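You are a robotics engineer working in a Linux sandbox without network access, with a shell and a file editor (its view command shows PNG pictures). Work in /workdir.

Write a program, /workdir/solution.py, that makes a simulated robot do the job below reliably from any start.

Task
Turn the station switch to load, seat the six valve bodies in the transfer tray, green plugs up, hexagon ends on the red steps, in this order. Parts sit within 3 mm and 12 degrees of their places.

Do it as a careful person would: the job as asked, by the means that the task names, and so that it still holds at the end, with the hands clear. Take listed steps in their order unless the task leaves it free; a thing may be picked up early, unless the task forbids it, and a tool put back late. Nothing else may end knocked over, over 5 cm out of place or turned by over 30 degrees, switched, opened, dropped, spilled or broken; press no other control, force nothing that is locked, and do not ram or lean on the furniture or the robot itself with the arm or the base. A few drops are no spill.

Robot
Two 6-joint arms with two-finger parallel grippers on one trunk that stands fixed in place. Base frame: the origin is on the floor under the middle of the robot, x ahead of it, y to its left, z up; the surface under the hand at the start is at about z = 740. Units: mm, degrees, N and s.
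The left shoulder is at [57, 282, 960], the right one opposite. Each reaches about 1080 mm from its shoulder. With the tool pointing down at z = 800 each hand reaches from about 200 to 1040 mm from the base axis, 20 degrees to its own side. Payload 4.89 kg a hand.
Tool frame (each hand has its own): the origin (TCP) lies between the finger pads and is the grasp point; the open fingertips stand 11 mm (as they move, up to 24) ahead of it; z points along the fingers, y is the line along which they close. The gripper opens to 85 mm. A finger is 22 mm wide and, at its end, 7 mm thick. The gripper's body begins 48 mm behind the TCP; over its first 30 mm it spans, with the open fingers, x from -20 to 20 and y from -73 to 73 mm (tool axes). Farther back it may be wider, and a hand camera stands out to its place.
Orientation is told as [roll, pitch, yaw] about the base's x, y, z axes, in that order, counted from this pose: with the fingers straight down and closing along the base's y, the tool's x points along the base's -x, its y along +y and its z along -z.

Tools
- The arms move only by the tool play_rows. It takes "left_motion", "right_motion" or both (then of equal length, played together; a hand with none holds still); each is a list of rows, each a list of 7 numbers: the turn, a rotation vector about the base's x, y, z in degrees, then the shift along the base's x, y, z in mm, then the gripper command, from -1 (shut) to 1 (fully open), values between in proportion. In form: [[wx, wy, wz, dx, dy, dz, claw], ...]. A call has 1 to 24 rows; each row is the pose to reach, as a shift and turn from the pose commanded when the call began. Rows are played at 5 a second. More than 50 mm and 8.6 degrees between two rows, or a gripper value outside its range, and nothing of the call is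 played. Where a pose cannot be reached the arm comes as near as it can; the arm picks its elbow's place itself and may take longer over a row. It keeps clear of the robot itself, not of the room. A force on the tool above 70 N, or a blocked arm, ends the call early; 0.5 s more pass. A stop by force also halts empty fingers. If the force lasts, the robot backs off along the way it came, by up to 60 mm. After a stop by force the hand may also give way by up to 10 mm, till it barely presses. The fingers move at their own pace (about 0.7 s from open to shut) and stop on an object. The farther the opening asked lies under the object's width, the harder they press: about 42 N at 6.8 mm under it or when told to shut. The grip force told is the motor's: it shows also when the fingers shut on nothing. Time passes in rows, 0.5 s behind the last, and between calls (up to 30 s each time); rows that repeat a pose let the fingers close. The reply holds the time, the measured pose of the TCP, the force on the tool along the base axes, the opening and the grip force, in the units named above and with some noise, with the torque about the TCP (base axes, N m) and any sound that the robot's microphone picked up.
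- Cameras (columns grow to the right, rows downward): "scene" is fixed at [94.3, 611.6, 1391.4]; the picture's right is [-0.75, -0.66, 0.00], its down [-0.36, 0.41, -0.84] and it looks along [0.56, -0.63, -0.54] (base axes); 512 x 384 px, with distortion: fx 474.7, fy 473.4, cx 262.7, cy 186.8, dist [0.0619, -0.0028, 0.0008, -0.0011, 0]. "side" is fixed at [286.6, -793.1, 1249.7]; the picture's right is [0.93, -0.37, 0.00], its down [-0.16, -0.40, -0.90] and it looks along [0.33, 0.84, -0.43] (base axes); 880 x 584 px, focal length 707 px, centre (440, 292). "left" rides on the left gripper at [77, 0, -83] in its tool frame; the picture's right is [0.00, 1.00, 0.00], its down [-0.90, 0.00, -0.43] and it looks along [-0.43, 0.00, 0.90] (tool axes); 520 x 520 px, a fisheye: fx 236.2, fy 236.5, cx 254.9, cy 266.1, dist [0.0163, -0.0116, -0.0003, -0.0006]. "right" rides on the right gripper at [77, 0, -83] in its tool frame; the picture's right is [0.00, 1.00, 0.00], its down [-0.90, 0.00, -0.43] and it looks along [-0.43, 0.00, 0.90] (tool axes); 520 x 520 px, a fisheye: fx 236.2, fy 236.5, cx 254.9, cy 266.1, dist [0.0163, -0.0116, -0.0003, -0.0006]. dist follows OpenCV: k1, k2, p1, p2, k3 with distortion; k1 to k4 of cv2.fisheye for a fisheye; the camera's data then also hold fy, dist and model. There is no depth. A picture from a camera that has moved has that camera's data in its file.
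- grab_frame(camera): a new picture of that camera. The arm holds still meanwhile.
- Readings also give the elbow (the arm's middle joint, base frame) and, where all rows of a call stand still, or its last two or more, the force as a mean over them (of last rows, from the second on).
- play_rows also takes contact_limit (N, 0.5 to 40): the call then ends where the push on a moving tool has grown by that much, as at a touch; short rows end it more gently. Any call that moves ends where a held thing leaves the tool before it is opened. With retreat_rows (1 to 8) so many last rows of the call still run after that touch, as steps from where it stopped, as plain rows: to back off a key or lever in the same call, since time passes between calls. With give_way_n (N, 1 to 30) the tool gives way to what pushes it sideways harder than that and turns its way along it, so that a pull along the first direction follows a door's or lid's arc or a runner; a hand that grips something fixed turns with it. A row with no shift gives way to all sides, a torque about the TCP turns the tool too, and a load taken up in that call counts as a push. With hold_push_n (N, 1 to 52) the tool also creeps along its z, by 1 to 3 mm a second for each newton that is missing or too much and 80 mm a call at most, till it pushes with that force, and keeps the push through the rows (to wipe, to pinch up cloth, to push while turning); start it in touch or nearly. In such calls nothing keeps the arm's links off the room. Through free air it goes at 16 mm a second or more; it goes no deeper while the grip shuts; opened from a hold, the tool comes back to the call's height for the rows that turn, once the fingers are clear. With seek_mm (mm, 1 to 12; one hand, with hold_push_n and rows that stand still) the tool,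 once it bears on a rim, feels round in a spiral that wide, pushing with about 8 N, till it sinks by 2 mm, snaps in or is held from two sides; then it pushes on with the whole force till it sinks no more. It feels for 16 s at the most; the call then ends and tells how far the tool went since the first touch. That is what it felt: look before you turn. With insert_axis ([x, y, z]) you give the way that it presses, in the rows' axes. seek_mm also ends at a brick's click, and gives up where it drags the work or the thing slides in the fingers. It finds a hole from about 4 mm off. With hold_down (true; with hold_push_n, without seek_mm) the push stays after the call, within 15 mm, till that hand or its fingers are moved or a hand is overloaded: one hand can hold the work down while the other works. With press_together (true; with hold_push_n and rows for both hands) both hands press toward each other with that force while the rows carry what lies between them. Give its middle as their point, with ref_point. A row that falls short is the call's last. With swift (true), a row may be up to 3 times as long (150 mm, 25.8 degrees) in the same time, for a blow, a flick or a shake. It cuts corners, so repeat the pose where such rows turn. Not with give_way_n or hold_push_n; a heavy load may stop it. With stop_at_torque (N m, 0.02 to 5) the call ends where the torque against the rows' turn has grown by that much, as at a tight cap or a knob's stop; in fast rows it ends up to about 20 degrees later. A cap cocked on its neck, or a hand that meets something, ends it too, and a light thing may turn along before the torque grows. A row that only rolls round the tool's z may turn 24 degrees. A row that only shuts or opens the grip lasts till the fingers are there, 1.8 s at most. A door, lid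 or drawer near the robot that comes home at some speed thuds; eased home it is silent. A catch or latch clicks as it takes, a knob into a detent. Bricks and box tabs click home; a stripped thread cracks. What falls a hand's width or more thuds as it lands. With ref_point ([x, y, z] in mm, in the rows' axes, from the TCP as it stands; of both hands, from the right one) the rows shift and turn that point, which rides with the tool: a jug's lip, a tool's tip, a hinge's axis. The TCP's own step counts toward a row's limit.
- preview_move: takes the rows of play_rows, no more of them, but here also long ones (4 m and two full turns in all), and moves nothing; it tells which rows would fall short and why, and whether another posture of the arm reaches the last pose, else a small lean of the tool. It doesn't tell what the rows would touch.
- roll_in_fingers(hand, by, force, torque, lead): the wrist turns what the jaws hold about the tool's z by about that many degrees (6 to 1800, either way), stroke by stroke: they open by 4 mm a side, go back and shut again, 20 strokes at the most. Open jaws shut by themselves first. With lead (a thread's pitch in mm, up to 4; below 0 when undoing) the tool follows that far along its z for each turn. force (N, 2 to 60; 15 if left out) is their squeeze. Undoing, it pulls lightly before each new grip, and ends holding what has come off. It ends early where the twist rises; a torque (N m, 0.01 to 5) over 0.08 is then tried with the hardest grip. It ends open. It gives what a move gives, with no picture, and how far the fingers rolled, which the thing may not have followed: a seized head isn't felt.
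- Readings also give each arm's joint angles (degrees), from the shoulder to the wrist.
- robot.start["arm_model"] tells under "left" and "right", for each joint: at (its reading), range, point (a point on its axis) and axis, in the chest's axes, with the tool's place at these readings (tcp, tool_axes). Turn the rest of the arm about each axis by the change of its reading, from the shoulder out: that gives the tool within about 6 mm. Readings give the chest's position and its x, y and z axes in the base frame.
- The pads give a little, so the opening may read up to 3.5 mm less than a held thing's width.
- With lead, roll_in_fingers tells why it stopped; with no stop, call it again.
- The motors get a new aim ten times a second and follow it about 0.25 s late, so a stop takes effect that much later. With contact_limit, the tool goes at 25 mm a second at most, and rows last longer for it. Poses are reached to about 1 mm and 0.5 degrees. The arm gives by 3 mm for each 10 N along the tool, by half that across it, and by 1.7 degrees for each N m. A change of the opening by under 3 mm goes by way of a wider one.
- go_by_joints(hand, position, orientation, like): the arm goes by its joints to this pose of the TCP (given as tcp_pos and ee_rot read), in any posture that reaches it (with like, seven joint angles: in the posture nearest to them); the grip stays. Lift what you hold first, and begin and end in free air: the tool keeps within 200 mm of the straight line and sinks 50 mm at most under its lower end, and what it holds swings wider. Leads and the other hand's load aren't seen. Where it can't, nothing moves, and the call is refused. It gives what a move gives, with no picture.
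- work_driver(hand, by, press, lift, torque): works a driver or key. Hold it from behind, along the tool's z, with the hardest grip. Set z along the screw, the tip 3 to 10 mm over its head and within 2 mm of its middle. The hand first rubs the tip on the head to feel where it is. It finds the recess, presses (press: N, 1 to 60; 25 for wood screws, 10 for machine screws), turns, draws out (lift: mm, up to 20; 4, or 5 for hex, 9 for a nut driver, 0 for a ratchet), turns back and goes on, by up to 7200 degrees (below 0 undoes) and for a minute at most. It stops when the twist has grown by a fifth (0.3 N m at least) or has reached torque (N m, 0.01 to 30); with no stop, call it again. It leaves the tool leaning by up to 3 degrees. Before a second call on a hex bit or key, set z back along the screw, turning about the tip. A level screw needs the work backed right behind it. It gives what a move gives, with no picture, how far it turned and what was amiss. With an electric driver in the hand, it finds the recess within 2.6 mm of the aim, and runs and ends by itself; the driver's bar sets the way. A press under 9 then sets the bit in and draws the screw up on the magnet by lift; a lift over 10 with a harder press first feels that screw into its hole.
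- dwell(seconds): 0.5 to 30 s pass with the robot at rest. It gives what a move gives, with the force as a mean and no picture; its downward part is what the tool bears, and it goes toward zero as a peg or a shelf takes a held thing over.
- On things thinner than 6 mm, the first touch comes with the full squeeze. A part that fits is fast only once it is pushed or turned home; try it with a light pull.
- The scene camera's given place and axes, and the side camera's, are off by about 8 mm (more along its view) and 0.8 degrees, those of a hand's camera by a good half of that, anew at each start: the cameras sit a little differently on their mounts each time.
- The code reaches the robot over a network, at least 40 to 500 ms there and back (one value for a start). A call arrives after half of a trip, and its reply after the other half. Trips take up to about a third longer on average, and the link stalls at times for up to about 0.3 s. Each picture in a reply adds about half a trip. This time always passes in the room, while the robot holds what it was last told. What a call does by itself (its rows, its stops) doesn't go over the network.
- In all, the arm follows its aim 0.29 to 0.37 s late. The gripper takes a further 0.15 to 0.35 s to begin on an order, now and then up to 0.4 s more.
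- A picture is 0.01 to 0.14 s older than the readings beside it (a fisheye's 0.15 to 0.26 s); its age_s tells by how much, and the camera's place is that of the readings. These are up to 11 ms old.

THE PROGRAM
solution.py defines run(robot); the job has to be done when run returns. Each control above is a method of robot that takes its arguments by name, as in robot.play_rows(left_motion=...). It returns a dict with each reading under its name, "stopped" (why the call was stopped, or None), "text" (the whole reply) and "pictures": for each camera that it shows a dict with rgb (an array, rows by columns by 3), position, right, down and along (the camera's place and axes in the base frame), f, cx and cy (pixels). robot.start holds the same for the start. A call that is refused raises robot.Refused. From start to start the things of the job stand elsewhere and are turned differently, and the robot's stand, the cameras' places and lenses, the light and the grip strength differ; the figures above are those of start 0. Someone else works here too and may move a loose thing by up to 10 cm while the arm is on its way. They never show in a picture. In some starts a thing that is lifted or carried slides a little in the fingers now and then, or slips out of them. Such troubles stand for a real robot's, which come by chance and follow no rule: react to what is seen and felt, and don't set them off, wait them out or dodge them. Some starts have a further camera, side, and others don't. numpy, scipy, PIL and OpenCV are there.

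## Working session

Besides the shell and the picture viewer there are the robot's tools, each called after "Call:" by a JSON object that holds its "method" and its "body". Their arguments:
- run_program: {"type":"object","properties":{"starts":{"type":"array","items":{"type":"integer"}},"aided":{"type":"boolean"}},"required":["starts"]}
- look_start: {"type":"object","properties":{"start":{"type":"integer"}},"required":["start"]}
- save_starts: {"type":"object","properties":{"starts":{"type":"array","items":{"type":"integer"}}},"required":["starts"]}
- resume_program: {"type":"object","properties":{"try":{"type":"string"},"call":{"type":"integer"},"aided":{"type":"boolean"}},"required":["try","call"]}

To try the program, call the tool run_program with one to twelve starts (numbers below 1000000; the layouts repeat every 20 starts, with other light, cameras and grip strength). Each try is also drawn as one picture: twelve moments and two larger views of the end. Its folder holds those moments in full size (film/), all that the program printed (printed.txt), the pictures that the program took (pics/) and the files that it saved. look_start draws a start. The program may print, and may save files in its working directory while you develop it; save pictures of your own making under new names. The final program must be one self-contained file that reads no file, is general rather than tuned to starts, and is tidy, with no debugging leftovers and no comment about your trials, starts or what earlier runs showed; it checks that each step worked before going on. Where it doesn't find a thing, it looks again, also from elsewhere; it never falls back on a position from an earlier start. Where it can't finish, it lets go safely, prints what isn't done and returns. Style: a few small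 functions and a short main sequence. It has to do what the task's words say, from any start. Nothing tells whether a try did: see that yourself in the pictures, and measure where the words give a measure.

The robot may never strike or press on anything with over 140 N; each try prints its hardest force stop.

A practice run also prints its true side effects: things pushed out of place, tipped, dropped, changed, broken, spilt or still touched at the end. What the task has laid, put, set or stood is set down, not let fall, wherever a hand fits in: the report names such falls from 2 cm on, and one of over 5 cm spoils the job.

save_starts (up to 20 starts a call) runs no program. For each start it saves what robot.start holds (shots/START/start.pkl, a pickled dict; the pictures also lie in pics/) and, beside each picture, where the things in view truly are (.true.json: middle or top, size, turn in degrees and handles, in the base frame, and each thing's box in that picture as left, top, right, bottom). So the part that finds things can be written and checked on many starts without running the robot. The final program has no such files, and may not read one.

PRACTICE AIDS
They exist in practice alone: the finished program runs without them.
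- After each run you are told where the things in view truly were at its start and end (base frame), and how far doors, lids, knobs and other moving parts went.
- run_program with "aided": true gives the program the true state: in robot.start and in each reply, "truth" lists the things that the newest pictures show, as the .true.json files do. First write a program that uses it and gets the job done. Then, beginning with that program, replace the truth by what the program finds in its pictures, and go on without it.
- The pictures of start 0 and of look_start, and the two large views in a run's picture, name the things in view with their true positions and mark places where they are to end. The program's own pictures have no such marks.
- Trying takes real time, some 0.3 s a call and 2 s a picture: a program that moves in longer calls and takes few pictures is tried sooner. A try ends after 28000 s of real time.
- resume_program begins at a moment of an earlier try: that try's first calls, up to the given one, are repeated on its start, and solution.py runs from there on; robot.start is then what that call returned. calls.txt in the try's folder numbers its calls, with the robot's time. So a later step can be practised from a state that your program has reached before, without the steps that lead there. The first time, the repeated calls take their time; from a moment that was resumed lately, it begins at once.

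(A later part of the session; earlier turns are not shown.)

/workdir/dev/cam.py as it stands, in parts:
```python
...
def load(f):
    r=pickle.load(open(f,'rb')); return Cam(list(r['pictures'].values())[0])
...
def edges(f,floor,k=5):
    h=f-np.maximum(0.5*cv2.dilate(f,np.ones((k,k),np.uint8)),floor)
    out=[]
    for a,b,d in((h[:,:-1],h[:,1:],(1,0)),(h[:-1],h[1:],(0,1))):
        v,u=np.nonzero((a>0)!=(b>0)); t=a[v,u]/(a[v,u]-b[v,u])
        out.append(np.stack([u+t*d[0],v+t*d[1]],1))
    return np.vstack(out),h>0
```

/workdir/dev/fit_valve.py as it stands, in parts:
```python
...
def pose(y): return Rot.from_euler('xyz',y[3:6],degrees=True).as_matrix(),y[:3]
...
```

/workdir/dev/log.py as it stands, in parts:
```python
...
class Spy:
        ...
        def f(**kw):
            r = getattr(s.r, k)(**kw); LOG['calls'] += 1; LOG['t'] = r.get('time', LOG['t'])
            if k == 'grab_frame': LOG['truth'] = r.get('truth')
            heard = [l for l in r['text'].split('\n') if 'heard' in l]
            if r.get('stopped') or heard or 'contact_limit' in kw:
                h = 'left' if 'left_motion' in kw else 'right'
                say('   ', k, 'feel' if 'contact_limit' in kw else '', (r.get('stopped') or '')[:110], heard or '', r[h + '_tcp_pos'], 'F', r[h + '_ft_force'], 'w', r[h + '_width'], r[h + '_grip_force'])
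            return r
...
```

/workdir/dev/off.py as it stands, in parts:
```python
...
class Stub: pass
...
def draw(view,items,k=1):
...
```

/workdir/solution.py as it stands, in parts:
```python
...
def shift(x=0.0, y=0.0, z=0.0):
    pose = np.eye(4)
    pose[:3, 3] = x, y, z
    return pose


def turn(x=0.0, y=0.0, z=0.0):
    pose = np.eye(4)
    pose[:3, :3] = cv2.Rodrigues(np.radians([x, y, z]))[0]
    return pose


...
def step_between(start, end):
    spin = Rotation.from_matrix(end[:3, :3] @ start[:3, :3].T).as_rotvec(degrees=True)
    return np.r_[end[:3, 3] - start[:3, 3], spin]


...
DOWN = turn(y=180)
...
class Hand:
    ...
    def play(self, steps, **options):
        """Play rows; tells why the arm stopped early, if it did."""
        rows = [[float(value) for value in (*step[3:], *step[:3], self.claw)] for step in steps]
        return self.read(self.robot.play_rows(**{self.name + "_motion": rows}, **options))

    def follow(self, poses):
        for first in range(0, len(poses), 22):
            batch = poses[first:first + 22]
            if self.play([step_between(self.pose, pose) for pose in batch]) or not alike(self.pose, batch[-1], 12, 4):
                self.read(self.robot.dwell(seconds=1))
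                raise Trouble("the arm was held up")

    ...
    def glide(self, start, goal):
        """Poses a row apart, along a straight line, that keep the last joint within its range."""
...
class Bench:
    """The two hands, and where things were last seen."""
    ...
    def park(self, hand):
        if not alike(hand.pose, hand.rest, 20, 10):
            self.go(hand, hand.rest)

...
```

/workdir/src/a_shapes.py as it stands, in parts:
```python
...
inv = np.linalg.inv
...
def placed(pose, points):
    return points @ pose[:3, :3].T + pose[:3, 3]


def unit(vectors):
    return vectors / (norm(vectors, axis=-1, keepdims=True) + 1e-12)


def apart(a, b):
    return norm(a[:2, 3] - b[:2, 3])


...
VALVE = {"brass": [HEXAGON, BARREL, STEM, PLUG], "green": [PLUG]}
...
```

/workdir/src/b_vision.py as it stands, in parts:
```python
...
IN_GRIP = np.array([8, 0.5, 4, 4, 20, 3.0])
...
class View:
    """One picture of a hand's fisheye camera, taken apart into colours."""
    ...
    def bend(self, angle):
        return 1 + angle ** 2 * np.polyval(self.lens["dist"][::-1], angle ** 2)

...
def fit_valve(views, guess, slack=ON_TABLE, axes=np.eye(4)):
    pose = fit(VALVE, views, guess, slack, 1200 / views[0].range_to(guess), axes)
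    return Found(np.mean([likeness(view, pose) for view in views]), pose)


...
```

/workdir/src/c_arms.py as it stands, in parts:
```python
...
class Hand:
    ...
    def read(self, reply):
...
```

```bash
cd /workdir && ls runs/006_start0; cut -c1-260 runs/006_start0/printed.txt | head -90
```

```text
calls.txt
film
film.png
pics
printed.txt
solution.py
views.pkl
[7s c5 p1] find_station tray (597.2,105.8,740.0 y149.4 t0.0) true [593.0, 106.0] -30.0 box (648.9,332.6,740.0 y-0.1 t0.0) board (827.1,-3.3,740.0 y-1.4 t0.0) cpu 1.3
[29s c17 p5] calibrate left mount [ 79.7  -0.3 -84.6] tray (592.9,105.7,740.0 y149.9 t0.0) true [593.0, 106.0] -30.0 cpu 4.7
[45s c25 p6]     play_rows feel   [624.4, 334.0, 824.4] F [-0.7, 0.6, 0.8] w 55.2 0.1
[52s c27 p6]     play_rows   ['heard: click, click'] [624.5, 336.3, 824.5] F [-1.5, 5.7, -1.0] w 8.6 25.0
[60s c33 p7] turn_switch box (643.0,334.3,740.0 y-0.1 t0.0) cpu 0.7
[87s c48 p11] calibrate right mount [ 79.8  -0.2 -81. ] tray (592.7,105.9,740.0 y149.8 t0.0) true [593.0, 106.0] -30.0 cpu 3.6
[98s c54 p13] take_stock  cpu 0.1
[98s c54 p13] check_tray tray (592.5,105.6,740.0 y149.7 t0.0) true [593.0, 106.0] -30.0 seated  cpu 1.4
[104s c57 p14] take_stock 0.71(469.2,-311.1,761.0 y-157.4 t0.0) err[ 0.2 -0.1  0.5] dy0.6 tt0 0.83(771.6,-222.8,761.0 y-136.4 t0.0) err[-1.4 -0.8  0.5] dy-0.4 tt0 0.71(729.1,-307.1,761.0 y23.9 t0.0) err[-1.9 -0.1  0.5] dy-1.1 tt0 0.68(446.5,-72.9,761.0 y-105.1
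[104s c57 p14] plan right valve (469.2,-311.1,761.0 y-157.4 t0.0) grasp w42 tilt0 -> (676.4,99.0,771.0 y-120.3 t0.0) cpu 0.4
[117s c62 p15] take_stock 0.76(469.7,-311.0,761.0 y-158.2 t0.0) err[ 0.7 -0.   0.5] dy-0.2 tt0 0.83(771.6,-222.8,761.0 y-136.4 t0.0) err[-1.4 -0.8  0.5] dy-0.4 tt0 0.71(729.1,-307.1,761.0 y23.9 t0.0) err[-1.9 -0.1  0.5] dy-1.1 tt0 0.68(446.5,-72.9,761.0 y-105.
[124s c66 p15]     play_rows feel   [464.3, -312.7, 784.7] F [0.3, 0.3, -0.4] w 56.4 0.1
[125s c67 p15]     play_rows feel   [464.9, -313.5, 774.0] F [0.3, 0.2, 0.0] w 56.4 0.0
[129s c69 p15] pick_up width 43.1 cpu 0.4
[133s c72 p16] grasp_seen change [-1.5  1.   2.6 -0.1  0.8  0.1] like 0.73 err[ 0.1 -0.7 -2.8] dy0.3 tt1 cpu 0.1
[141s c76 p16]     play_rows feel   [673.7, 96.6, 803.8] F [1.0, -0.3, -2.7] w 43.1 41.7
[142s c78 p17] grasp_seen change [0.  0.  1.3 0.2 2.7 0. ] like 0.66 err[-0.  -1.8 -3.8] dy0.1 tt1 cpu 0.1
[149s c82 p17]     play_rows feel stopped in row 12 (right hand): the force on the tool changed by as much as was asked; the commanded pose now   [674.3, 97.4, 784.9] F [0.0, 0.4, -3.3] w 43.1 41.4
[152s c84 p17] set_down tray (593.1,105.4,740.0 y149.7 t0.0) true [593.0, 106.0] -30.0 cpu 1.3
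[165s c91 p19] take_stock 0.83(771.6,-222.8,761.0 y-136.4 t0.0) err[-1.4 -0.8  0.5] dy-0.4 tt0 0.71(729.1,-307.1,761.0 y23.9 t0.0) err[-1.9 -0.1  0.5] dy-1.1 tt0 0.68(446.5,-72.9,761.0 y-105.1 t0.0) err[ 0.5 -0.9  0.5] dy-6.1 tt0 0.81(561.7,-243.9,761.0 y116.3
[165s c91 p19] check_tray tray (592.7,105.8,740.0 y149.8 t0.0) true [593.0, 106.0] -30.0 seated 0.88[ 1.2 -1.3 -2.4  0.4 -0.9  0.4] cpu 1.8
[165s c91 p19] plan right valve (771.6,-222.8,761.0 y-136.4 t0.0) grasp w42 tilt0 -> (611.1,137.4,771.0 y-120.2 t0.0) cpu 0.4
[178s c96 p20] take_stock 0.79(774.0,-221.8,761.0 y-136.0 t0.0) err[1.  0.2 0.5] dy0.0 tt0 0.71(729.1,-307.1,761.0 y23.9 t0.0) err[-1.9 -0.1  0.5] dy-1.1 tt0 0.68(446.5,-72.9,761.0 y-105.1 t0.0) err[ 0.5 -0.9  0.5] dy-6.1 tt0 0.81(561.7,-243.9,761.0 y116.3 t0.
[184s c99 p20]     play_rows feel   [770.9, -222.7, 782.8] F [-0.5, 0.1, 0.2] w 56.4 0.1
[186s c100 p20]     play_rows feel   [770.3, -226.1, 775.0] F [-0.7, 0.1, -0.6] w 56.4 0.1
[190s c102 p20] pick_up TROUBLE the fingers did not close on the valve as they should
Looking again: the fingers did not close on the valve as they should
[205s c110 p22] take_stock 0.71(729.1,-307.1,761.0 y23.9 t0.0) err[-1.9 -0.1  0.5] dy-1.1 tt0 0.68(446.5,-72.9,761.0 y-105.1 t0.0) err[ 0.5 -0.9  0.5] dy-6.1 tt0 0.81(561.7,-243.9,761.0 y116.3 t0.0) err[-0.3 -0.9  0.5] dy-0.7 tt0 0.77(752.1,-134.9,761.0 y1.9 t
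[205s c110 p22] check_tray tray (592.5,105.6,740.0 y149.7 t0.0) true [593.0, 106.0] -30.0 seated 0.87[ 1.3 -1.3 -2.   0.4 -0.9  0.4] cpu 2.1
[212s c113 p23] take_stock 0.71(729.1,-307.1,761.0 y23.9 t0.0) err[-1.9 -0.1  0.5] dy-1.1 tt0 0.68(446.5,-72.9,761.0 y-105.1 t0.0) err[ 0.5 -0.9  0.5] dy-6.1 tt0 0.81(561.7,-243.9,761.0 y116.3 t0.0) err[-0.3 -0.9  0.5] dy-0.7 tt0 0.77(752.1,-134.9,761.0 y1.9 t
[212s c113 p23] plan right valve (729.1,-307.1,761.0 y23.9 t0.0) grasp w42 tilt0 -> (611.0,137.2,771.0 y-120.3 t0.0) cpu 0.4
[217s c117 p24] take_stock 0.78(729.8,-306.8,761.0 y25.2 t0.0) err[-1.2  0.2  0.5] dy0.2 tt0 0.68(446.5,-72.9,761.0 y-105.1 t0.0) err[ 0.5 -0.9  0.5] dy-6.1 tt0 0.79(562.6,-243.2,761.0 y117.3 t0.0) err[ 0.6 -0.2  0.5] dy0.3 tt0 0.77(752.1,-134.9,761.0 y1.9 t0.
[224s c121 p24]     play_rows feel   [736.2, -305.5, 783.9] F [-0.9, -0.6, -0.4] w 56.3 0.1
[226s c122 p24]     play_rows feel   [734.9, -304.1, 775.8] F [0.5, 0.6, -0.1] w 56.3 0.0
[230s c124 p24] pick_up width 41.6 cpu 0.5
[236s c127 p25] grasp_seen change [-1.2  0.6  2.2 -0.5  0.4 -0.3] like 0.74 err[ 0.1 -1.2 -2. ] dy0.1 tt0 cpu 0.1
[243s c130 p25]     play_rows feel   [608.7, 132.8, 805.7] F [0.3, 0.3, -3.2] w 41.6 41.1
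[244s c132 p26] grasp_seen change [ 0.7 -0.  -0.1  0.3  0.9  0.1] like 0.73 err[ 0.7  0.1 -1.8] dy0.0 tt0 cpu 0.2
[251s c136 p26]     play_rows feel stopped in row 12 (right hand): the force on the tool changed by as much as was asked; the commanded pose now   [609.8, 133.9, 786.5] F [-0.1, 0.2, -2.3] w 41.6 41.2
[254s c138 p26] set_down tray (592.8,105.7,740.0 y149.8 t0.0) true [593.0, 106.0] -30.0 cpu 1.4
[267s c145 p28] take_stock 0.68(446.5,-72.9,761.0 y-105.1 t0.0) err[ 0.5 -0.9  0.5] dy-6.1 tt0 0.79(562.6,-243.2,761.0 y117.3 t0.0) err[ 0.6 -0.2  0.5] dy0.3 tt0 0.77(752.1,-134.9,761.0 y1.9 t0.0) err[ 1.1 -0.9  0.5] dy-1.1 tt0 0.80(702.0,-217.8,761.0 y-125.6 
[267s c145 p28] check_tray tray (592.7,105.6,740.0 y149.7 t0.0) true [593.0, 106.0] -30.0 seated 0.83[-0.5 -1.9 -2.1  0.3  0.1  0. ] cpu 2.5
[267s c145 p28] plan right valve (446.5,-72.9,761.0 y-105.1 t0.0) grasp w42 tilt0 -> (545.7,175.4,771.0 y-120.3 t0.0) cpu 1.0
[281s c150 p29] take_stock 0.79(446.3,-71.6,761.0 y-99.3 t0.0) err[0.3 0.4 0.5] dy-0.3 tt0 0.79(562.6,-243.2,761.0 y117.3 t0.0) err[ 0.6 -0.2  0.5] dy0.3 tt0 0.77(752.1,-134.9,761.0 y1.9 t0.0) err[ 1.1 -0.9  0.5] dy-1.1 tt0 0.80(702.0,-217.8,761.0 y-125.6 t0.0
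[287s c154 p29]     play_rows feel   [445.6, -77.6, 784.0] F [0.1, -0.9, 0.4] w 56.4 0.1
[289s c155 p29]     play_rows feel   [445.2, -77.8, 776.4] F [-0.2, 0.0, 0.0] w 56.4 0.1
[293s c157 p29] pick_up width 42.0 cpu 0.4
[296s c160 p30] grasp_seen change [-0.8  1.   2.2 -0.2  0.2 -0. ] like 0.81 err[-0.  -1.1 -2.4] dy0.0 tt0 cpu 0.1
[302s c163 p30]     play_rows feel   [544.3, 171.4, 806.4] F [0.0, 0.0, -2.6] w 42.0 41.2
[304s c165 p31] grasp_seen change [ 0.7 -0.  -0.1 -0.   0.8 -0.4] like 0.73 err[ 0.5 -0.1 -1.7] dy0.4 tt0 cpu 0.2
[311s c169 p31]     play_rows feel stopped in row 13 (right hand): the force on the tool changed by as much as was asked; the commanded pose now   [542.6, 171.5, 786.7] F [0.1, -0.5, -1.8] w 42.0 41.6
[314s c171 p31] set_down tray (592.8,105.6,740.0 y150.0 t0.0) true [593.0, 106.0] -30.0 cpu 1.1
[327s c178 p33] take_stock 0.79(562.6,-243.2,761.0 y117.3 t0.0) err[ 0.6 -0.2  0.5] dy0.3 tt0 0.77(752.1,-134.9,761.0 y1.9 t0.0) err[ 1.1 -0.9  0.5] dy-1.1 tt0 0.80(702.0,-217.8,761.0 y-125.6 t0.0) err[ 0.  -0.8  0.5] dy0.4 tt0 cpu 0.1
[327s c178 p33] check_tray tray (592.6,105.9,740.0 y149.7 t0.0) true [593.0, 106.0] -30.0 seated 0.87[ 1.2 -1.3 -2.3  0.3 -0.8  0.4] 0.83[-0.5 -1.5 -2.   0.3 -0.  -0.2] 0.74[ 0.5 -0.6 -2.6  0.1  1.8 -0.4] cpu 2.0
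[327s c178 p33] plan right valve (562.6,-243.2,761.0 y117.3 t0.0) grasp w42 tilt0 -> (508.7,112.5,771.0 y59.7 t0.0) cpu 0.2
[334s c182 p34] take_stock 0.76(562.0,-243.6,761.0 y116.8 t0.0) err[-0.  -0.6  0.5] dy-0.2 tt0 0.77(752.1,-134.9,761.0 y1.9 t0.0) err[ 1.1 -0.9  0.5] dy-1.1 tt0 0.83(701.3,-217.5,761.0 y-125.7 t0.0) err[-0.7 -0.5  0.5] dy0.3 tt0 cpu 0.3
[340s c185 p34]     play_rows feel   [560.8, -239.8, 782.4] F [-0.2, 0.2, 0.2] w 56.6 0.0
[342s c186 p34]     play_rows feel   [560.0, -239.0, 774.8] F [-0.7, 0.1, 0.0] w 56.6 0.0
[345s c188 p34] pick_up width 43.2 cpu 0.6
[349s c191 p35] grasp_seen change [-0.7  0.1  1.4  0.7 -0.2  0.2] like 0.71 err[-0.   0.2 -1.5] dy-0.2 tt0 cpu 0.1
[356s c194 p35]     play_rows feel   [508.6, 115.5, 805.9] F [-0.3, 0.2, -3.1] w 43.2 41.8
[358s c196 p36] grasp_seen change [ 0.7  0.1 -0.2 -0.1  0.5 -0.6] like 0.68 err[-0.3 -0.5 -0.9] dy0.3 tt0 cpu 0.1
[363s c200 p36]     play_rows feel stopped in row 8 (right hand): the force on the tool changed by as much as was asked; the commanded pose now l  [511.9, 116.4, 793.9] F [0.1, 0.0, -2.7] w 43.2 41.3
[363s c200 p36] set_down TROUBLE the valve did not come to rest where it should
Trying again: the valve did not come to rest where it should
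[367s c204 p37] grasp_seen change [-0.7 -0.2 -0.4 -0.1 -5.5  0.2] like 0.75 err[-0.3  0.7 -1.7] dy0.2 tt5 cpu 0.1
[375s c208 p37]     play_rows feel   [510.1, 117.9, 803.9] F [0.9, 0.3, -2.1] w 43.2 41.5
[376s c210 p38] grasp_seen change [ 0.6  0.   0.1  0.4  0.5 -0.2] like 0.68 err[-1.1 -0.3 -1.3] dy-0.1 tt0 cpu 0.1
[381s c213 p38]     play_rows feel stopped in row 8 (right hand): the force on the tool changed by as much as was asked; the commanded pose now l  [512.3, 118.8, 793.9] F [-0.4, -1.1, -3.0] w 43.2 41.2
[381s c213 p38] set_down TROUBLE the valve did not come to rest where it should
Trying again: the valve did not come to rest where it should
[385s c217 p39] grasp_seen change [ 0.   0.  -0.5 -0.1 -6.1 -0.2] like 0.79 err[-0.7  0.1 -1.4] dy-0.0 tt6 cpu 0.1
[392s c221 p39]     play_rows feel   [511.7, 118.8, 801.9] F [-0.4, 1.2, -2.7] w 42.0 38.0
[394s c223 p40] grasp_seen change [ 0.6 -0.1 -0.3  0.3  0.1 -0. ] like 0.70 err[-0.8  0.1 -1.5] dy-0.4 tt1 cpu 0.1
[399s c226 p40]     play_rows feel stopped in row 12 (right hand): the force on the tool changed by as much as was asked; the commanded pose now   [513.6, 118.4, 786.3] F [-0.7, -0.5, -1.4] w 42.0 37.9
[402s c228 p40] set_down tray (592.4,105.9,740.0 y149.8 t0.0) true [593.0, 106.0] -30.0 cpu 1.2
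[415s c235 p42] take_stock 0.77(752.1,-134.9,761.0 y1.9 t0.0) err[ 1.1 -0.9  0.5] dy-1.1 tt0 0.83(701.3,-217.5,761.0 y-125.7 t0.0) err[-0.7 -0.5  0.5] dy0.3 tt0 cpu 0.1
[415s c235 p42] check_tray tray (592.8,105.9,740.0 y149.8 t0.0) true [593.0, 106.0] -30.0 seated 0.88[ 1.3 -1.2 -2.2  0.3 -0.9  0.3] 0.83[-0.5 -1.4 -1.8  0.2  0.  -0.2] 0.75[ 0.2 -0.2 -1.7  0.1  1.4 -0.6] 0.88[-1.3  0.8 -1.  -0.1  1.1  0.1] cpu 2.1
[415s c235 p42] plan right valve (752.1,-134.9,761.0 y1.9 t0.0) grasp w42 tilt0 -> (574.4,74.3,771.0 y59.8 t0.0) cpu 0.2
[423s c239 p43] take_stock 0.82(751.0,-134.1,761.0 y2.7 t0.0) err[-0.  -0.1  0.5] dy-0.3 tt0 0.76(702.7,-216.0,761.0 y-125.5 t0.0) err[0.7 1.  0.5] dy0.5 tt0 cpu 0.3
[429s c242 p43]     play_rows feel   [757.0, -134.2, 784.2] F [-0.4, 0.0, -0.7] w 56.4 0.2
[430s c243 p43]     play_rows feel   [755.7, -133.8, 775.4] F [-0.5, 0.8, 0.6] w 56.4 0.1
[434s c245 p43] pick_up width 43.4 cpu 0.5
[438s c248 p44] grasp_seen change [-0.6  0.6  1.3  0.4 -0.3  0.7] like 0.73 err[-0.7 -0.  -0.7] dy-0.1 tt0 cpu 0.1
[446s c252 p44]     play_rows feel   [576.7, 75.6, 803.9] F [0.5, -0.7, -2.0] w 43.4 41.8
[447s c254 p45] grasp_seen change [ 0.5  0.1  0.2 -0.2  0.9 -0.2] like 0.69 err[-1.  -0.2 -1.6] dy0.2 tt0 cpu 0.2
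[454s c258 p45]     play_rows feel stopped in row 13 (right hand): the force on the tool changed by as much as was asked; the commanded pose now   [577.4, 77.5, 785.8] F [0.2, -0.4, -2.9] w 43.4 41.1
[457s c260 p45] set_down tray (592.5,105.6,740.0 y149.6 t0.0) true [593.0, 106.0] -30.0 cpu 1.6
[470s c267 p47] take_stock 0.76(702.7,-216.0,761.0 y-125.5 t0.0) err[0.7 1.  0.5] dy0.5 tt0 0.74(679.4,102.1,761.0 y-118.6 t0.0) err[ 3.4  1.1 -9.5] dy1.4 tt0 cpu 0.2
[470s c267 p47] check_tray tray (592.9,105.4,740.0 y149.7 t0.0) true [593.0, 106.0] -30.0 seated 0.82[-0.1 -1.5 -1.6  0.5  0.1 -0.2] 0.73[ 0.6 -0.5 -1.9  0.   1.6 -0.4] 0.87[-0.7  0.6 -1.5 -0.3  1.2 -0. ] 0.86[-0.1 -0.9 -1.1 -0.4 -0.2 -0.3] cpu 2.4
```

View /workdir/runs/006_start0/film.png

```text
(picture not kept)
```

```bash
cd /workdir && sed -n '92,104p' runs/006_start0/calls.txt | cut -c1-300; cat > dev/rv.py <<'E'
exec(open('/workdir/dev/off.py').read())
def loadviews(run):
    return pickle.load(open(glob.glob(f'/workdir/runs/{run}*/views.pkl')[0],'rb'))
def toview(d):
    h=Stub(); h.pose=d['pose']; h.mount=d['mount']; h.opening=d['opening']; h.load=d['load']; h.name=d['hand']
    P=dict(d['lens']); P['rgb']=cv2.imdecode(d['png'],1)
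    return View(h,P)
def crop(view,im,pose,k,r):
    ray=unit(placed(inv(view.camera),pose[:3,3])); a=np.arccos(ray[2]); f=unit(ray[:2])*a*view.lens['f']+[view.lens['cx'],view.lens['cy']]
    u,v=(f*k).astype(int); im=cv2.copyMakeBorder(im,r,r,r,r,0); return im[v:v+2*r,u:u+2*r]
def sheet(ims,n,path='/workdir/m.png'):
    ims=ims+[np.zeros_like(ims[0])]*(-len(ims)%n)
    cv2.imwrite(path,np.vstack([np.hstack(ims[i:i+n]) for i in range(0,len(ims),n)])[...,::-1])
def maskedges(view,im,k):
    for c,col in (('brass',(0,255,255)),('green',(255,255,0))):
        r=view.edges[c]; a=np.arccos(r[:,2:]); p=unit(r[:,:2])*a*view.bend(a)*[view.lens['f'],view.lens['fy']]+[view.lens['cx'],view.lens['cy']]
        p=np.round((p+.5)*k-.5).astype(int).clip(0,im.shape[0]-1); im[p[:,1],p[:,0]]=col
    return im
E
cat > dev/t5.py <<'E'
exec(open('dev/rv.py').read())
D=loadviews('006'); ims=[]
for n in (14,19,23):
    v=toview(D[n]); f=min(D[n+1]['loose']+D[n]['loose'],key=lambda x:apart(x[1],v.tool)); f=fit_valve([v],f[1])
    ims.append(crop(v,maskedges(v,draw(v,[(f.pose,VALVE['brass'],(255,0,255))],4),4),f.pose,4,280))
for n in (15,16,24):
    v=toview(D[n]); f=fit_valve([v],v.tool@D[n]['load'],IN_GRIP,v.tool)
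    ims.append(crop(v,maskedges(v,draw(v,[(f.pose,VALVE['brass'],(255,0,255))],3),3),f.pose,3,280))
sheet(ims,3)
E
python3 dev/t5.py
```

```text
92 167.7 s play_rows
93 172.9 s play_rows
94 176.4 s play_rows
95 177.5 s dwell
96 177.6 s grab_frame
97 180.2 s play_rows
98 181.2 s play_rows
99 184.5 s play_rows
100 185.9 s play_rows
101 187.9 s play_rows
102 189.7 s play_rows
103 191.1 s play_rows
104 192.7 s play_rows
```

View /workdir/m.png

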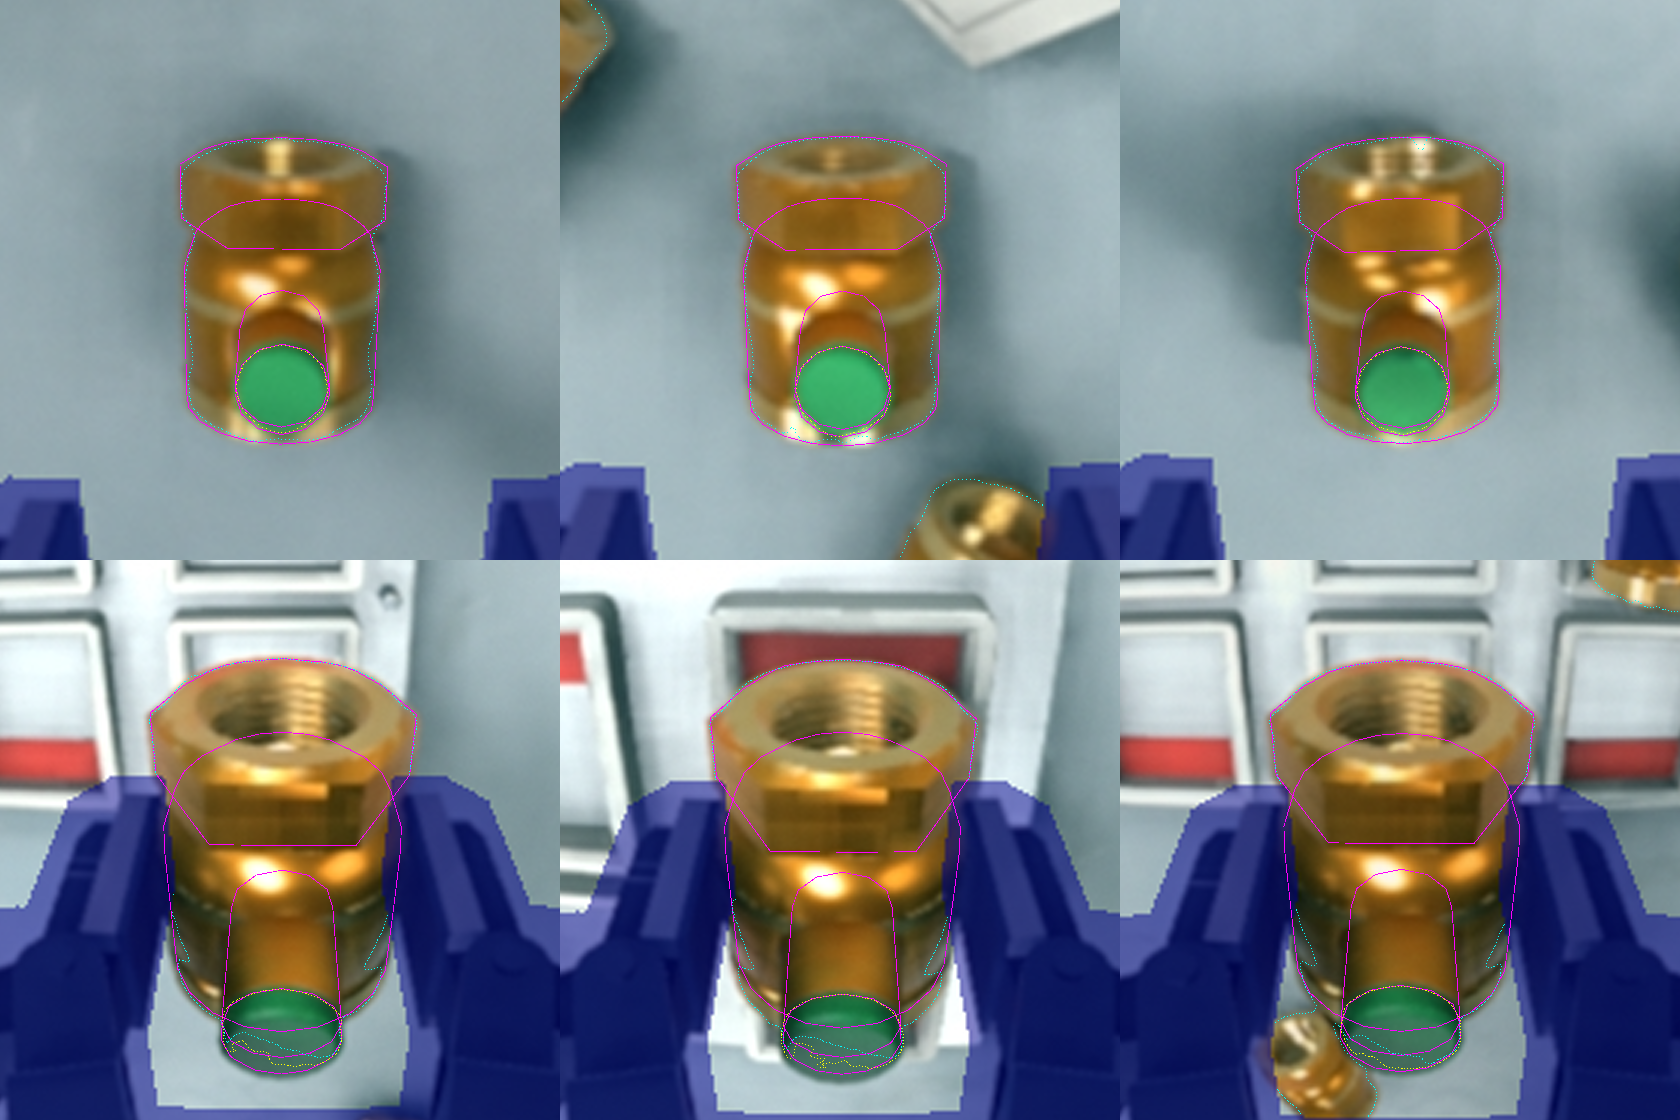

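```bash
cd /workdir && cat > dev/e5.py <<'E'

np.set_printoptions(precision=1, suppress=True, linewidth=200)
def run(robot):
    b=Bench(robot); h=b.right
    b.park(b.left)
    for base in (shift(600,-100,950)@turn(z=30)@DOWN, shift(760,-380,900)@turn(z=-100)@DOWN):
        h.follow(h.glide(h.pose,base)); cmd=np.zeros(6)
        def rep(tag): print(tag,'cmd',cmd[:3],'err',step_between(base,h.pose)-cmd)
        rep('arrive')
        for i in range(2): h.read(robot.dwell(seconds=1)); rep('dwell')
        def st(d,n=1,**k):
            d=np.r_[d,0,0,0]; h.play([d*i/n for i in range(1,n+1)],**k); cmd[:]+=d; rep('step')
        for ax in (1,0):
            print('axis',ax)
            for s in [1]*4+[-1]*8+[1]*4: st(np.eye(3)[ax]*s)
        print('down')
        for i in range(5): st([0,0,-4],2,contact_limit=8)
        st([0,0,-40],5,contact_limit=8); st([0,0,-20],10,contact_limit=8)
        h.read(robot.dwell(seconds=1)); rep('dwell')
        print('up'); st([0,0,80],4)
        print('down'); st([0,0,-60],8,contact_limit=8); st([0,0,-10],5,contact_limit=8); st([0,0,-10],5,contact_limit=8)
        print('up'); st([0,0,80],4)
        print('side'); st([0,40,0],2); st([0,0,-60],8,contact_limit=8); st([0,0,-10],5,contact_limit=8); st([0,0,-10],5,contact_limit=8)
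        print('up'); st([0,0,80],4)
        print('side'); st([0,-40,0],2); st([0,0,-60],8,contact_limit=8); st([0,0,-10],5,contact_limit=8); st([0,0,-10],5,contact_limit=8)
E
cat src/*.py dev/e5.py > solution.py
```

```text
(no output)
```

Call:
{"method": "run_program", "body": {"starts": [0], "aided": true}}

```text
start 0: the program ran to its end; ended at 162 s after 115 calls; force stops 0; side effects: none; picture: runs/007_start0/film.png
truly, at the start (base frame, mm): station switch middle [638.0, 335.0, 806.0], turned to -40.0 degrees (shut -40.0, open 40.0); transfer tray middle [593.0, 106.0, 751.0], turned -30.0 degrees; plugged valve body middle [773.0, -222.0, 769.0], turned -136.0 degrees; plugged valve body middle [751.0, -134.0, 769.0], turned 3.0 degrees; plugged valve body middle [469.0, -311.0, 769.0], turned -158.0 degrees; plugged valve body middle [731.0, -307.0, 769.0], turned 25.0 degrees; plugged valve body middle [562.0, -243.0, 769.0], turned 117.0 degrees; plugged valve body middle [446.0, -72.0, 769.0], turned -99.0 degrees
truly, at the end (base frame, mm): station switch middle [638.0, 335.0, 806.0], turned to -40.0 degrees (shut -40.0, open 40.0); transfer tray middle [593.0, 106.0, 751.0], turned -30.0 degrees; plugged valve body middle [773.0, -222.0, 769.0], turned -136.0 degrees; plugged valve body middle [751.0, -134.0, 769.0], turned 3.0 degrees; plugged valve body middle [469.0, -311.0, 769.0], turned -158.0 degrees; plugged valve body middle [731.0, -307.0, 769.0], turned 25.0 degrees; plugged valve body middle [562.0, -243.0, 769.0], turned 117.0 degrees; plugged valve body middle [446.0, -72.0, 769.0], turned -99.0 degrees; leaflet middle [921.0, -4.0, 873.0], turned -90.0 degrees
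truly, parts that move: station switch turns from -40 (shut) to 40 (open) degrees: -40 at the start, -40 to -40 on the way, -40 at the end
] err [-1.8 -1.2  1.   0.2  0.1 -0.1]
step cmd [ 0. -2.  0.] err [-2.5 -0.6  1.   0.2  0.1 -0.1]
step cmd [ 0. -1.  0.] err [-2.2 -0.1  0.1  0.2  0.1 -0.1]
step cmd [0. 0. 0.] err [-2.4 -1.1  1.1  0.2  0.1 -0.1]
axis 0
step cmd [1. 0. 0.] err [-1.2 -0.8  1.2  0.2  0.2 -0.1]
step cmd [2. 0. 0.] err [-1.5  0.   1.1  0.2  0.1 -0.1]
step cmd [3. 0. 0.] err [-2.  -0.7  0.9  0.2  0.1 -0.1]
step cmd [4. 0. 0.] err [-1.2 -0.9  1.   0.2  0.1 -0.1]
step cmd [3. 0. 0.] err [-1.1 -0.2  0.2  0.2  0.1 -0.1]
step cmd [2. 0. 0.] err [-0.7  0.4  1.2  0.2  0.1 -0.1]
step cmd [1. 0. 0.] err [-1.2 -0.6  1.1  0.2  0.1 -0.1]
step cmd [0. 0. 0.] err [-1.6 -0.6 -0.1  0.2  0.1 -0.1]
step cmd [-1.  0.  0.] err [-2.1 -0.6  0.1  0.2  0.1 -0.1]
step cmd [-2.  0.  0.] err [-1.1 -0.6  0.   0.2  0.1 -0.1]
step cmd [-3.  0.  0.] err [-1.2  0.4 -0.1  0.2  0.1 -0.1]
step cmd [-4.  0.  0.] err [-1.9  0.7 -0.1  0.2  0.1 -0.1]
step cmd [-3.  0.  0.] err [-2.   0.   0.   0.2  0.1 -0.1]
step cmd [-2.  0.  0.] err [-1.6 -0.2  1.   0.2  0.1 -0.1]
step cmd [-1.  0.  0.] err [-1.9  0.4  1.1  0.2  0.1 -0.1]
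step cmd [0. 0. 0.] err [-1.6  0.4 -0.2  0.2  0.1 -0.1]
down
step cmd [ 0.  0. -4.] err [-1.2  0.4  1.   0.2  0.1 -0.1]
step cmd [ 0.  0. -8.] err [-1.6  0.7  1.2  0.2  0.1 -0.1]
step cmd [  0.   0. -12.] err [-0.9  0.8  0.4  0.2  0.1 -0.1]
step cmd [  0.   0. -16.] err [-0.7  0.9  0.8  0.2  0.1 -0.1]
step cmd [  0.   0. -20.] err [-0.9 -0.5  0.   0.2  0.1 -0.1]
step cmd [  0.   0. -60.] err [-2.1 -0.7  1.5  0.2  0.1 -0.1]
step cmd [  0.   0. -80.] err [-0.3 -0.2  0.5  0.2  0.1 -0.1]
dwell cmd [  0.   0. -80.] err [-0.3 -0.2  0.6  0.2  0.1 -0.1]
up
step cmd [0. 0. 0.] err [-1.4  3.   0.9  0.2  0.1 -0.1]
down
step cmd [  0.   0. -60.] err [-1.3  0.1  0.2  0.2  0.1 -0.1]
step cmd [  0.   0. -70.] err [-0.8  0.4  0.8  0.2  0.1 -0.1]
step cmd [  0.   0. -80.] err [-1.3 -0.4 -0.1  0.2  0.1 -0.1]
up
step cmd [0. 0. 0.] err [-0.7 -0.6 -0.9  0.2  0.1 -0.1]
side
step cmd [ 0. 40.  0.] err [-0.9 -1.6  0.1  0.1  0.1 -0.1]
step cmd [  0.  40. -60.] err [-1.2 -0.4  1.   0.2  0.1 -0.1]
step cmd [  0.  40. -70.] err [-0.9 -0.1  1.2  0.2  0.1 -0.1]
step cmd [  0.  40. -80.] err [-0.7  0.2  0.8  0.2  0.1 -0.1]
up
step cmd [ 0. 40.  0.] err [-0.8 -1.3  2.8  0.2  0.1 -0.1]
side
step cmd [0. 0. 0.] err [-1.   0.6  3.   0.3  0.  -0.1]
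step cmd [  0.   0. -60.] err [-0.6 -0.6 -0.1  0.2  0.1 -0.1]
step cmd [  0.   0. -70.] err [-0.8 -0.6  0.4  0.2  0.1 -0.1]
step cmd [  0.   0. -80.] err [-1.2 -0.5  0.1  0.2  0.1 -0.1]
```

```bash
cd /workdir && cat runs/007_start0/printed.txt | tr -s ' '
```

```text
arrive cmd [0. 0. 0.] err [-2. 1.1 1.5 0.2 0.2 0.1]
dwell cmd [0. 0. 0.] err [-2. 0.8 1.8 0.3 0.1 0. ]
dwell cmd [0. 0. 0.] err [-2. 0.8 1.8 0.3 0.1 0. ]
axis 1
step cmd [0. 1. 0.] err [-0.4 1.3 1.8 0.3 0.2 0. ]
step cmd [0. 2. 0.] err [-1.2 1. 0.6 0.3 0.1 0. ]
step cmd [0. 3. 0.] err [-0.4 0.8 0.8 0.3 0.1 0. ]
step cmd [0. 4. 0.] err [-0.3 1.3 0.9 0.3 0.1 0. ]
step cmd [0. 3. 0.] err [ 0.5 1.4 -0.2 0.3 0.1 0. ]
step cmd [0. 2. 0.] err [-0.5 0.3 0.7 0.3 0.1 0. ]
step cmd [0. 1. 0.] err [-0.7 0.1 0.9 0.3 0.1 0. ]
step cmd [0. 0. 0.] err [ 0.7 -0.3 0.5 0.3 0.1 0. ]
step cmd [ 0. -1. 0.] err [0.7 0.7 0.5 0.3 0.1 0. ]
step cmd [ 0. -2. 0.] err [0.6 0.7 0.6 0.3 0.1 0. ]
step cmd [ 0. -3. 0.] err [-0.1 1. 0.7 0.3 0.1 0. ]
step cmd [ 0. -4. 0.] err [-0.2 0.5 0.6 0.3 0.1 0. ]
step cmd [ 0. -3. 0.] err [-0.9 0.4 -0.5 0.3 0.1 0. ]
step cmd [ 0. -2. 0.] err [-0.2 0.2 -0.3 0.3 0.2 0. ]
step cmd [ 0. -1. 0.] err [-0.8 0. -0.6 0.3 0.1 0. ]
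step cmd [0. 0. 0.] err [-0.5 0.3 0.4 0.3 0.1 0. ]
axis 0
step cmd [1. 0. 0.] err [-1.4 0.2 0.1 0.3 0.1 0. ]
step cmd [2. 0. 0.] err [-0.4 -0.8 0.2 0.3 0.1 0. ]
step cmd [3. 0. 0.] err [-0.6 -0.2 0.1 0.3 0.1 0. ]
step cmd [4. 0. 0.] err [-0.1 1.1 1.2 0.3 0.1 0. ]
step cmd [3. 0. 0.] err [-1. -0.5 0.8 0.3 0.1 0. ]
step cmd [2. 0. 0.] err [-0.6 0.6 0.9 0.3 0.1 0. ]
step cmd [1. 0. 0.] err [-1. -0.7 0.6 0.3 0.1 0. ]
step cmd [0. 0. 0.] err [-0.6 0.2 0.4 0.3 0.1 0. ]
step cmd [-1. 0. 0.] err [-0.3 -0.5 0.8 0.3 0.1 0. ]
step cmd [-2. 0. 0.] err [-0.8 -0.3 0.8 0.3 0.1 0. ]
step cmd [-3. 0. 0.] err [ 0.2 -0.3 0.7 0.3 0.1 0. ]
step cmd [-4. 0. 0.] err [-0.4 0.5 -0.1 0.3 0.1 0. ]
step cmd [-3. 0. 0.] err [-0.1 0.5 -0.3 0.3 0.2 0. ]
step cmd [-2. 0. 0.] err [-1. 0.4 0.7 0.3 0.1 0. ]
step cmd [-1. 0. 0.] err [-0.7 0.5 0.6 0.3 0.2 0. ]
step cmd [0. 0. 0.] err [-0.1 0.4 0.4 0.3 0.2 0. ]
down
step cmd [ 0. 0. -4.] err [ 0. 1.6 -0.6 0.3 0.2 0. ]
step cmd [ 0. 0. -8.] err [-0.1 1.5 -0.8 0.3 0.1 0. ]
step cmd [ 0. 0. -12.] err [ 0.8 0.7 -1.2 0.3 0.1 0. ]
step cmd [ 0. 0. -16.] err [ 0.6 0.7 -1. 0.3 0.2 0. ]
step cmd [ 0. 0. -20.] err [ 0.7 0.5 -0.6 0.3 0.2 0. ]
step cmd [ 0. 0. -60.] err [ 1. 1.2 -0.8 0.3 0.1 0. ]
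step cmd [ 0. 0. -80.] err [-1.1 0.4 -0.2 0.3 0.2 0. ]
dwell cmd [ 0. 0. -80.] err [-1.1 0.4 -0.2 0.3 0.1 0. ]
up
step cmd [0. 0. 0.] err [ 1.2 -2. 1.2 0.3 0.1 0. ]
down
step cmd [ 0. 0. -60.] err [-0.2 -0.4 -0.1 0.3 0.1 0. ]
step cmd [ 0. 0. -70.] err [ 0.4 -0.1 -0.4 0.3 0.2 0. ]
step cmd [ 0. 0. -80.] err [ 0.4 1.2 -0.9 0.3 0.2 0. ]
up
step cmd [0. 0. 0.] err [-0.1 1. -0.1 0.3 0.1 0. ]
side
step cmd [ 0. 40. 0.] err [-1.7 -0.7 -0.5 0.2 0.1 0. ]
step cmd [ 0. 40. -60.] err [-0.9 0.5 -1.1 0. 0.1 -0. ]
step cmd [ 0. 40. -70.] err [-0.1 -0.2 0. 0. 0.1 -0. ]
step cmd [ 0. 40. -80.] err [ 0.5 0.7 -0.2 0. 0.1 -0. ]
up
step cmd [ 0. 40. 0.] err [ 0.5 0.8 -0.4 0.1 0.1 -0. ]
side
step cmd [0. 0. 0.] err [ 0. 1.9 -1.9 0.2 0.1 0. ]
step cmd [ 0. 0. -60.] err [-0.1 0.8 0.4 0. 0.1 -0. ]
step cmd [ 0. 0. -70.] err [ 0.4 0.8 0.2 0. 0.1 -0. ]
step cmd [ 0. 0. -80.] err [ 0.9 0.2 -0.6 0. 0.1 -0. ]
arrive cmd [0. 0. 0.] err [-1. -0.2 0.8 0.2 0.2 -0.2]
dwell cmd [0. 0. 0.] err [-1. 0. 0.9 0.2 0.1 -0.1]
dwell cmd [0. 0. 0.] err [-1. 0. 0.9 0.2 0.1 -0.1]
axis 1
step cmd [0. 1. 0.] err [-1. -1. 0.9 0.2 0.1 -0.1]
step cmd [0. 2. 0.] err [-1.1 -0.4 0.8 0.2 0.1 -0.1]
step cmd [0. 3. 0.] err [-1.2 0.2 0.8 0.2 0.1 -0.1]
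step cmd [0. 4. 0.] err [-1. 0.4 -0.3 0.2 0.1 -0.1]
step cmd [0. 3. 0.] err [-0.7 -0.7 0. 0.2 0.1 -0.1]
step cmd [0. 2. 0.] err [-0.7 0.3 0.9 0.2 0.1 -0.1]
step cmd [0. 1. 0.] err [-0.9 -0.2 0. 0.2 0.1 -0.1]
step cmd [0. 0. 0.] err [-0.9 -0.7 1.1 0.2 0.1 -0.1]
step cmd [ 0. -1. 0.] err [-0.9 0.3 1. 0.2 0.1 -0.1]
step cmd [ 0. -2. 0.] err [-1.2 0.1 0.9 0.2 0.1 -0.1]
step cmd [ 0. -3. 0.] err [-1.9 0.3 1. 0.2 0.1 -0.1]
step cmd [ 0. -4. 0.] err [-1.8 -0.2 1. 0.2 0.1 -0.1]
step cmd [ 0. -3. 0.] err [-1.8 -1.2 1. 0.2 0.1 -0.1]
step cmd [ 0. -2. 0.] err [-2.5 -0.6 1. 0.2 0.1 -0.1]
step cmd [ 0. -1. 0.] err [-2.2 -0.1 0.1 0.2 0.1 -0.1]
step cmd [0. 0. 0.] err [-2.4 -1.1 1.1 0.2 0.1 -0.1]
axis 0
step cmd [1. 0. 0.] err [-1.2 -0.8 1.2 0.2 0.2 -0.1]
step cmd [2. 0. 0.] err [-1.5 0. 1.1 0.2 0.1 -0.1]
step cmd [3. 0. 0.] err [-2. -0.7 0.9 0.2 0.1 -0.1]
step cmd [4. 0. 0.] err [-1.2 -0.9 1. 0.2 0.1 -0.1]
step cmd [3. 0. 0.] err [-1.1 -0.2 0.2 0.2 0.1 -0.1]
step cmd [2. 0. 0.] err [-0.7 0.4 1.2 0.2 0.1 -0.1]
step cmd [1. 0. 0.] err [-1.2 -0.6 1.1 0.2 0.1 -0.1]
step cmd [0. 0. 0.] err [-1.6 -0.6 -0.1 0.2 0.1 -0.1]
step cmd [-1. 0. 0.] err [-2.1 -0.6 0.1 0.2 0.1 -0.1]
step cmd [-2. 0. 0.] err [-1.1 -0.6 0. 0.2 0.1 -0.1]
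step cmd [-3. 0. 0.] err [-1.2 0.4 -0.1 0.2 0.1 -0.1]
step cmd [-4. 0. 0.] err [-1.9 0.7 -0.1 0.2 0.1 -0.1]
step cmd [-3. 0. 0.] err [-2. 0. 0. 0.2 0.1 -0.1]
step cmd [-2. 0. 0.] err [-1.6 -0.2 1. 0.2 0.1 -0.1]
step cmd [-1. 0. 0.] err [-1.9 0.4 1.1 0.2 0.1 -0.1]
step cmd [0. 0. 0.] err [-1.6 0.4 -0.2 0.2 0.1 -0.1]
down
step cmd [ 0. 0. -4.] err [-1.2 0.4 1. 0.2 0.1 -0.1]
step cmd [ 0. 0. -8.] err [-1.6 0.7 1.2 0.2 0.1 -0.1]
step cmd [ 0. 0. -12.] err [-0.9 0.8 0.4 0.2 0.1 -0.1]
step cmd [ 0. 0. -16.] err [-0.7 0.9 0.8 0.2 0.1 -0.1]
step cmd [ 0. 0. -20.] err [-0.9 -0.5 0. 0.2 0.1 -0.1]
step cmd [ 0. 0. -60.] err [-2.1 -0.7 1.5 0.2 0.1 -0.1]
step cmd [ 0. 0. -80.] err [-0.3 -0.2 0.5 0.2 0.1 -0.1]
dwell cmd [ 0. 0. -80.] err [-0.3 -0.2 0.6 0.2 0.1 -0.1]
up
step cmd [0. 0. 0.] err [-1.4 3. 0.9 0.2 0.1 -0.1]
down
step cmd [ 0. 0. -60.] err [-1.3 0.1 0.2 0.2 0.1 -0.1]
step cmd [ 0. 0. -70.] err [-0.8 0.4 0.8 0.2 0.1 -0.1]
step cmd [ 0. 0. -80.] err [-1.3 -0.4 -0.1 0.2 0.1 -0.1]
up
step cmd [0. 0. 0.] err [-0.7 -0.6 -0.9 0.2 0.1 -0.1]
side
step cmd [ 0. 40. 0.] err [-0.9 -1.6 0.1 0.1 0.1 -0.1]
step cmd [ 0. 40. -60.] err [-1.2 -0.4 1. 0.2 0.1 -0.1]
step cmd [ 0. 40. -70.] err [-0.9 -0.1 1.2 0.2 0.1 -0.1]
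step cmd [ 0. 40. -80.] err [-0.7 0.2 0.8 0.2 0.1 -0.1]
up
step cmd [ 0. 40. 0.] err [-0.8 -1.3 2.8 0.2 0.1 -0.1]
side
step cmd [0. 0. 0.] err [-1. 0.6 3. 0.3 0. -0.1]
step cmd [ 0. 0. -60.] err [-0.6 -0.6 -0.1 0.2 0.1 -0.1]
step cmd [ 0. 0. -70.] err [-0.8 -0.6 0.4 0.2 0.1 -0.1]
step cmd [ 0. 0. -80.] err [-1.2 -0.5 0.1 0.2 0.1 -0.1]
```

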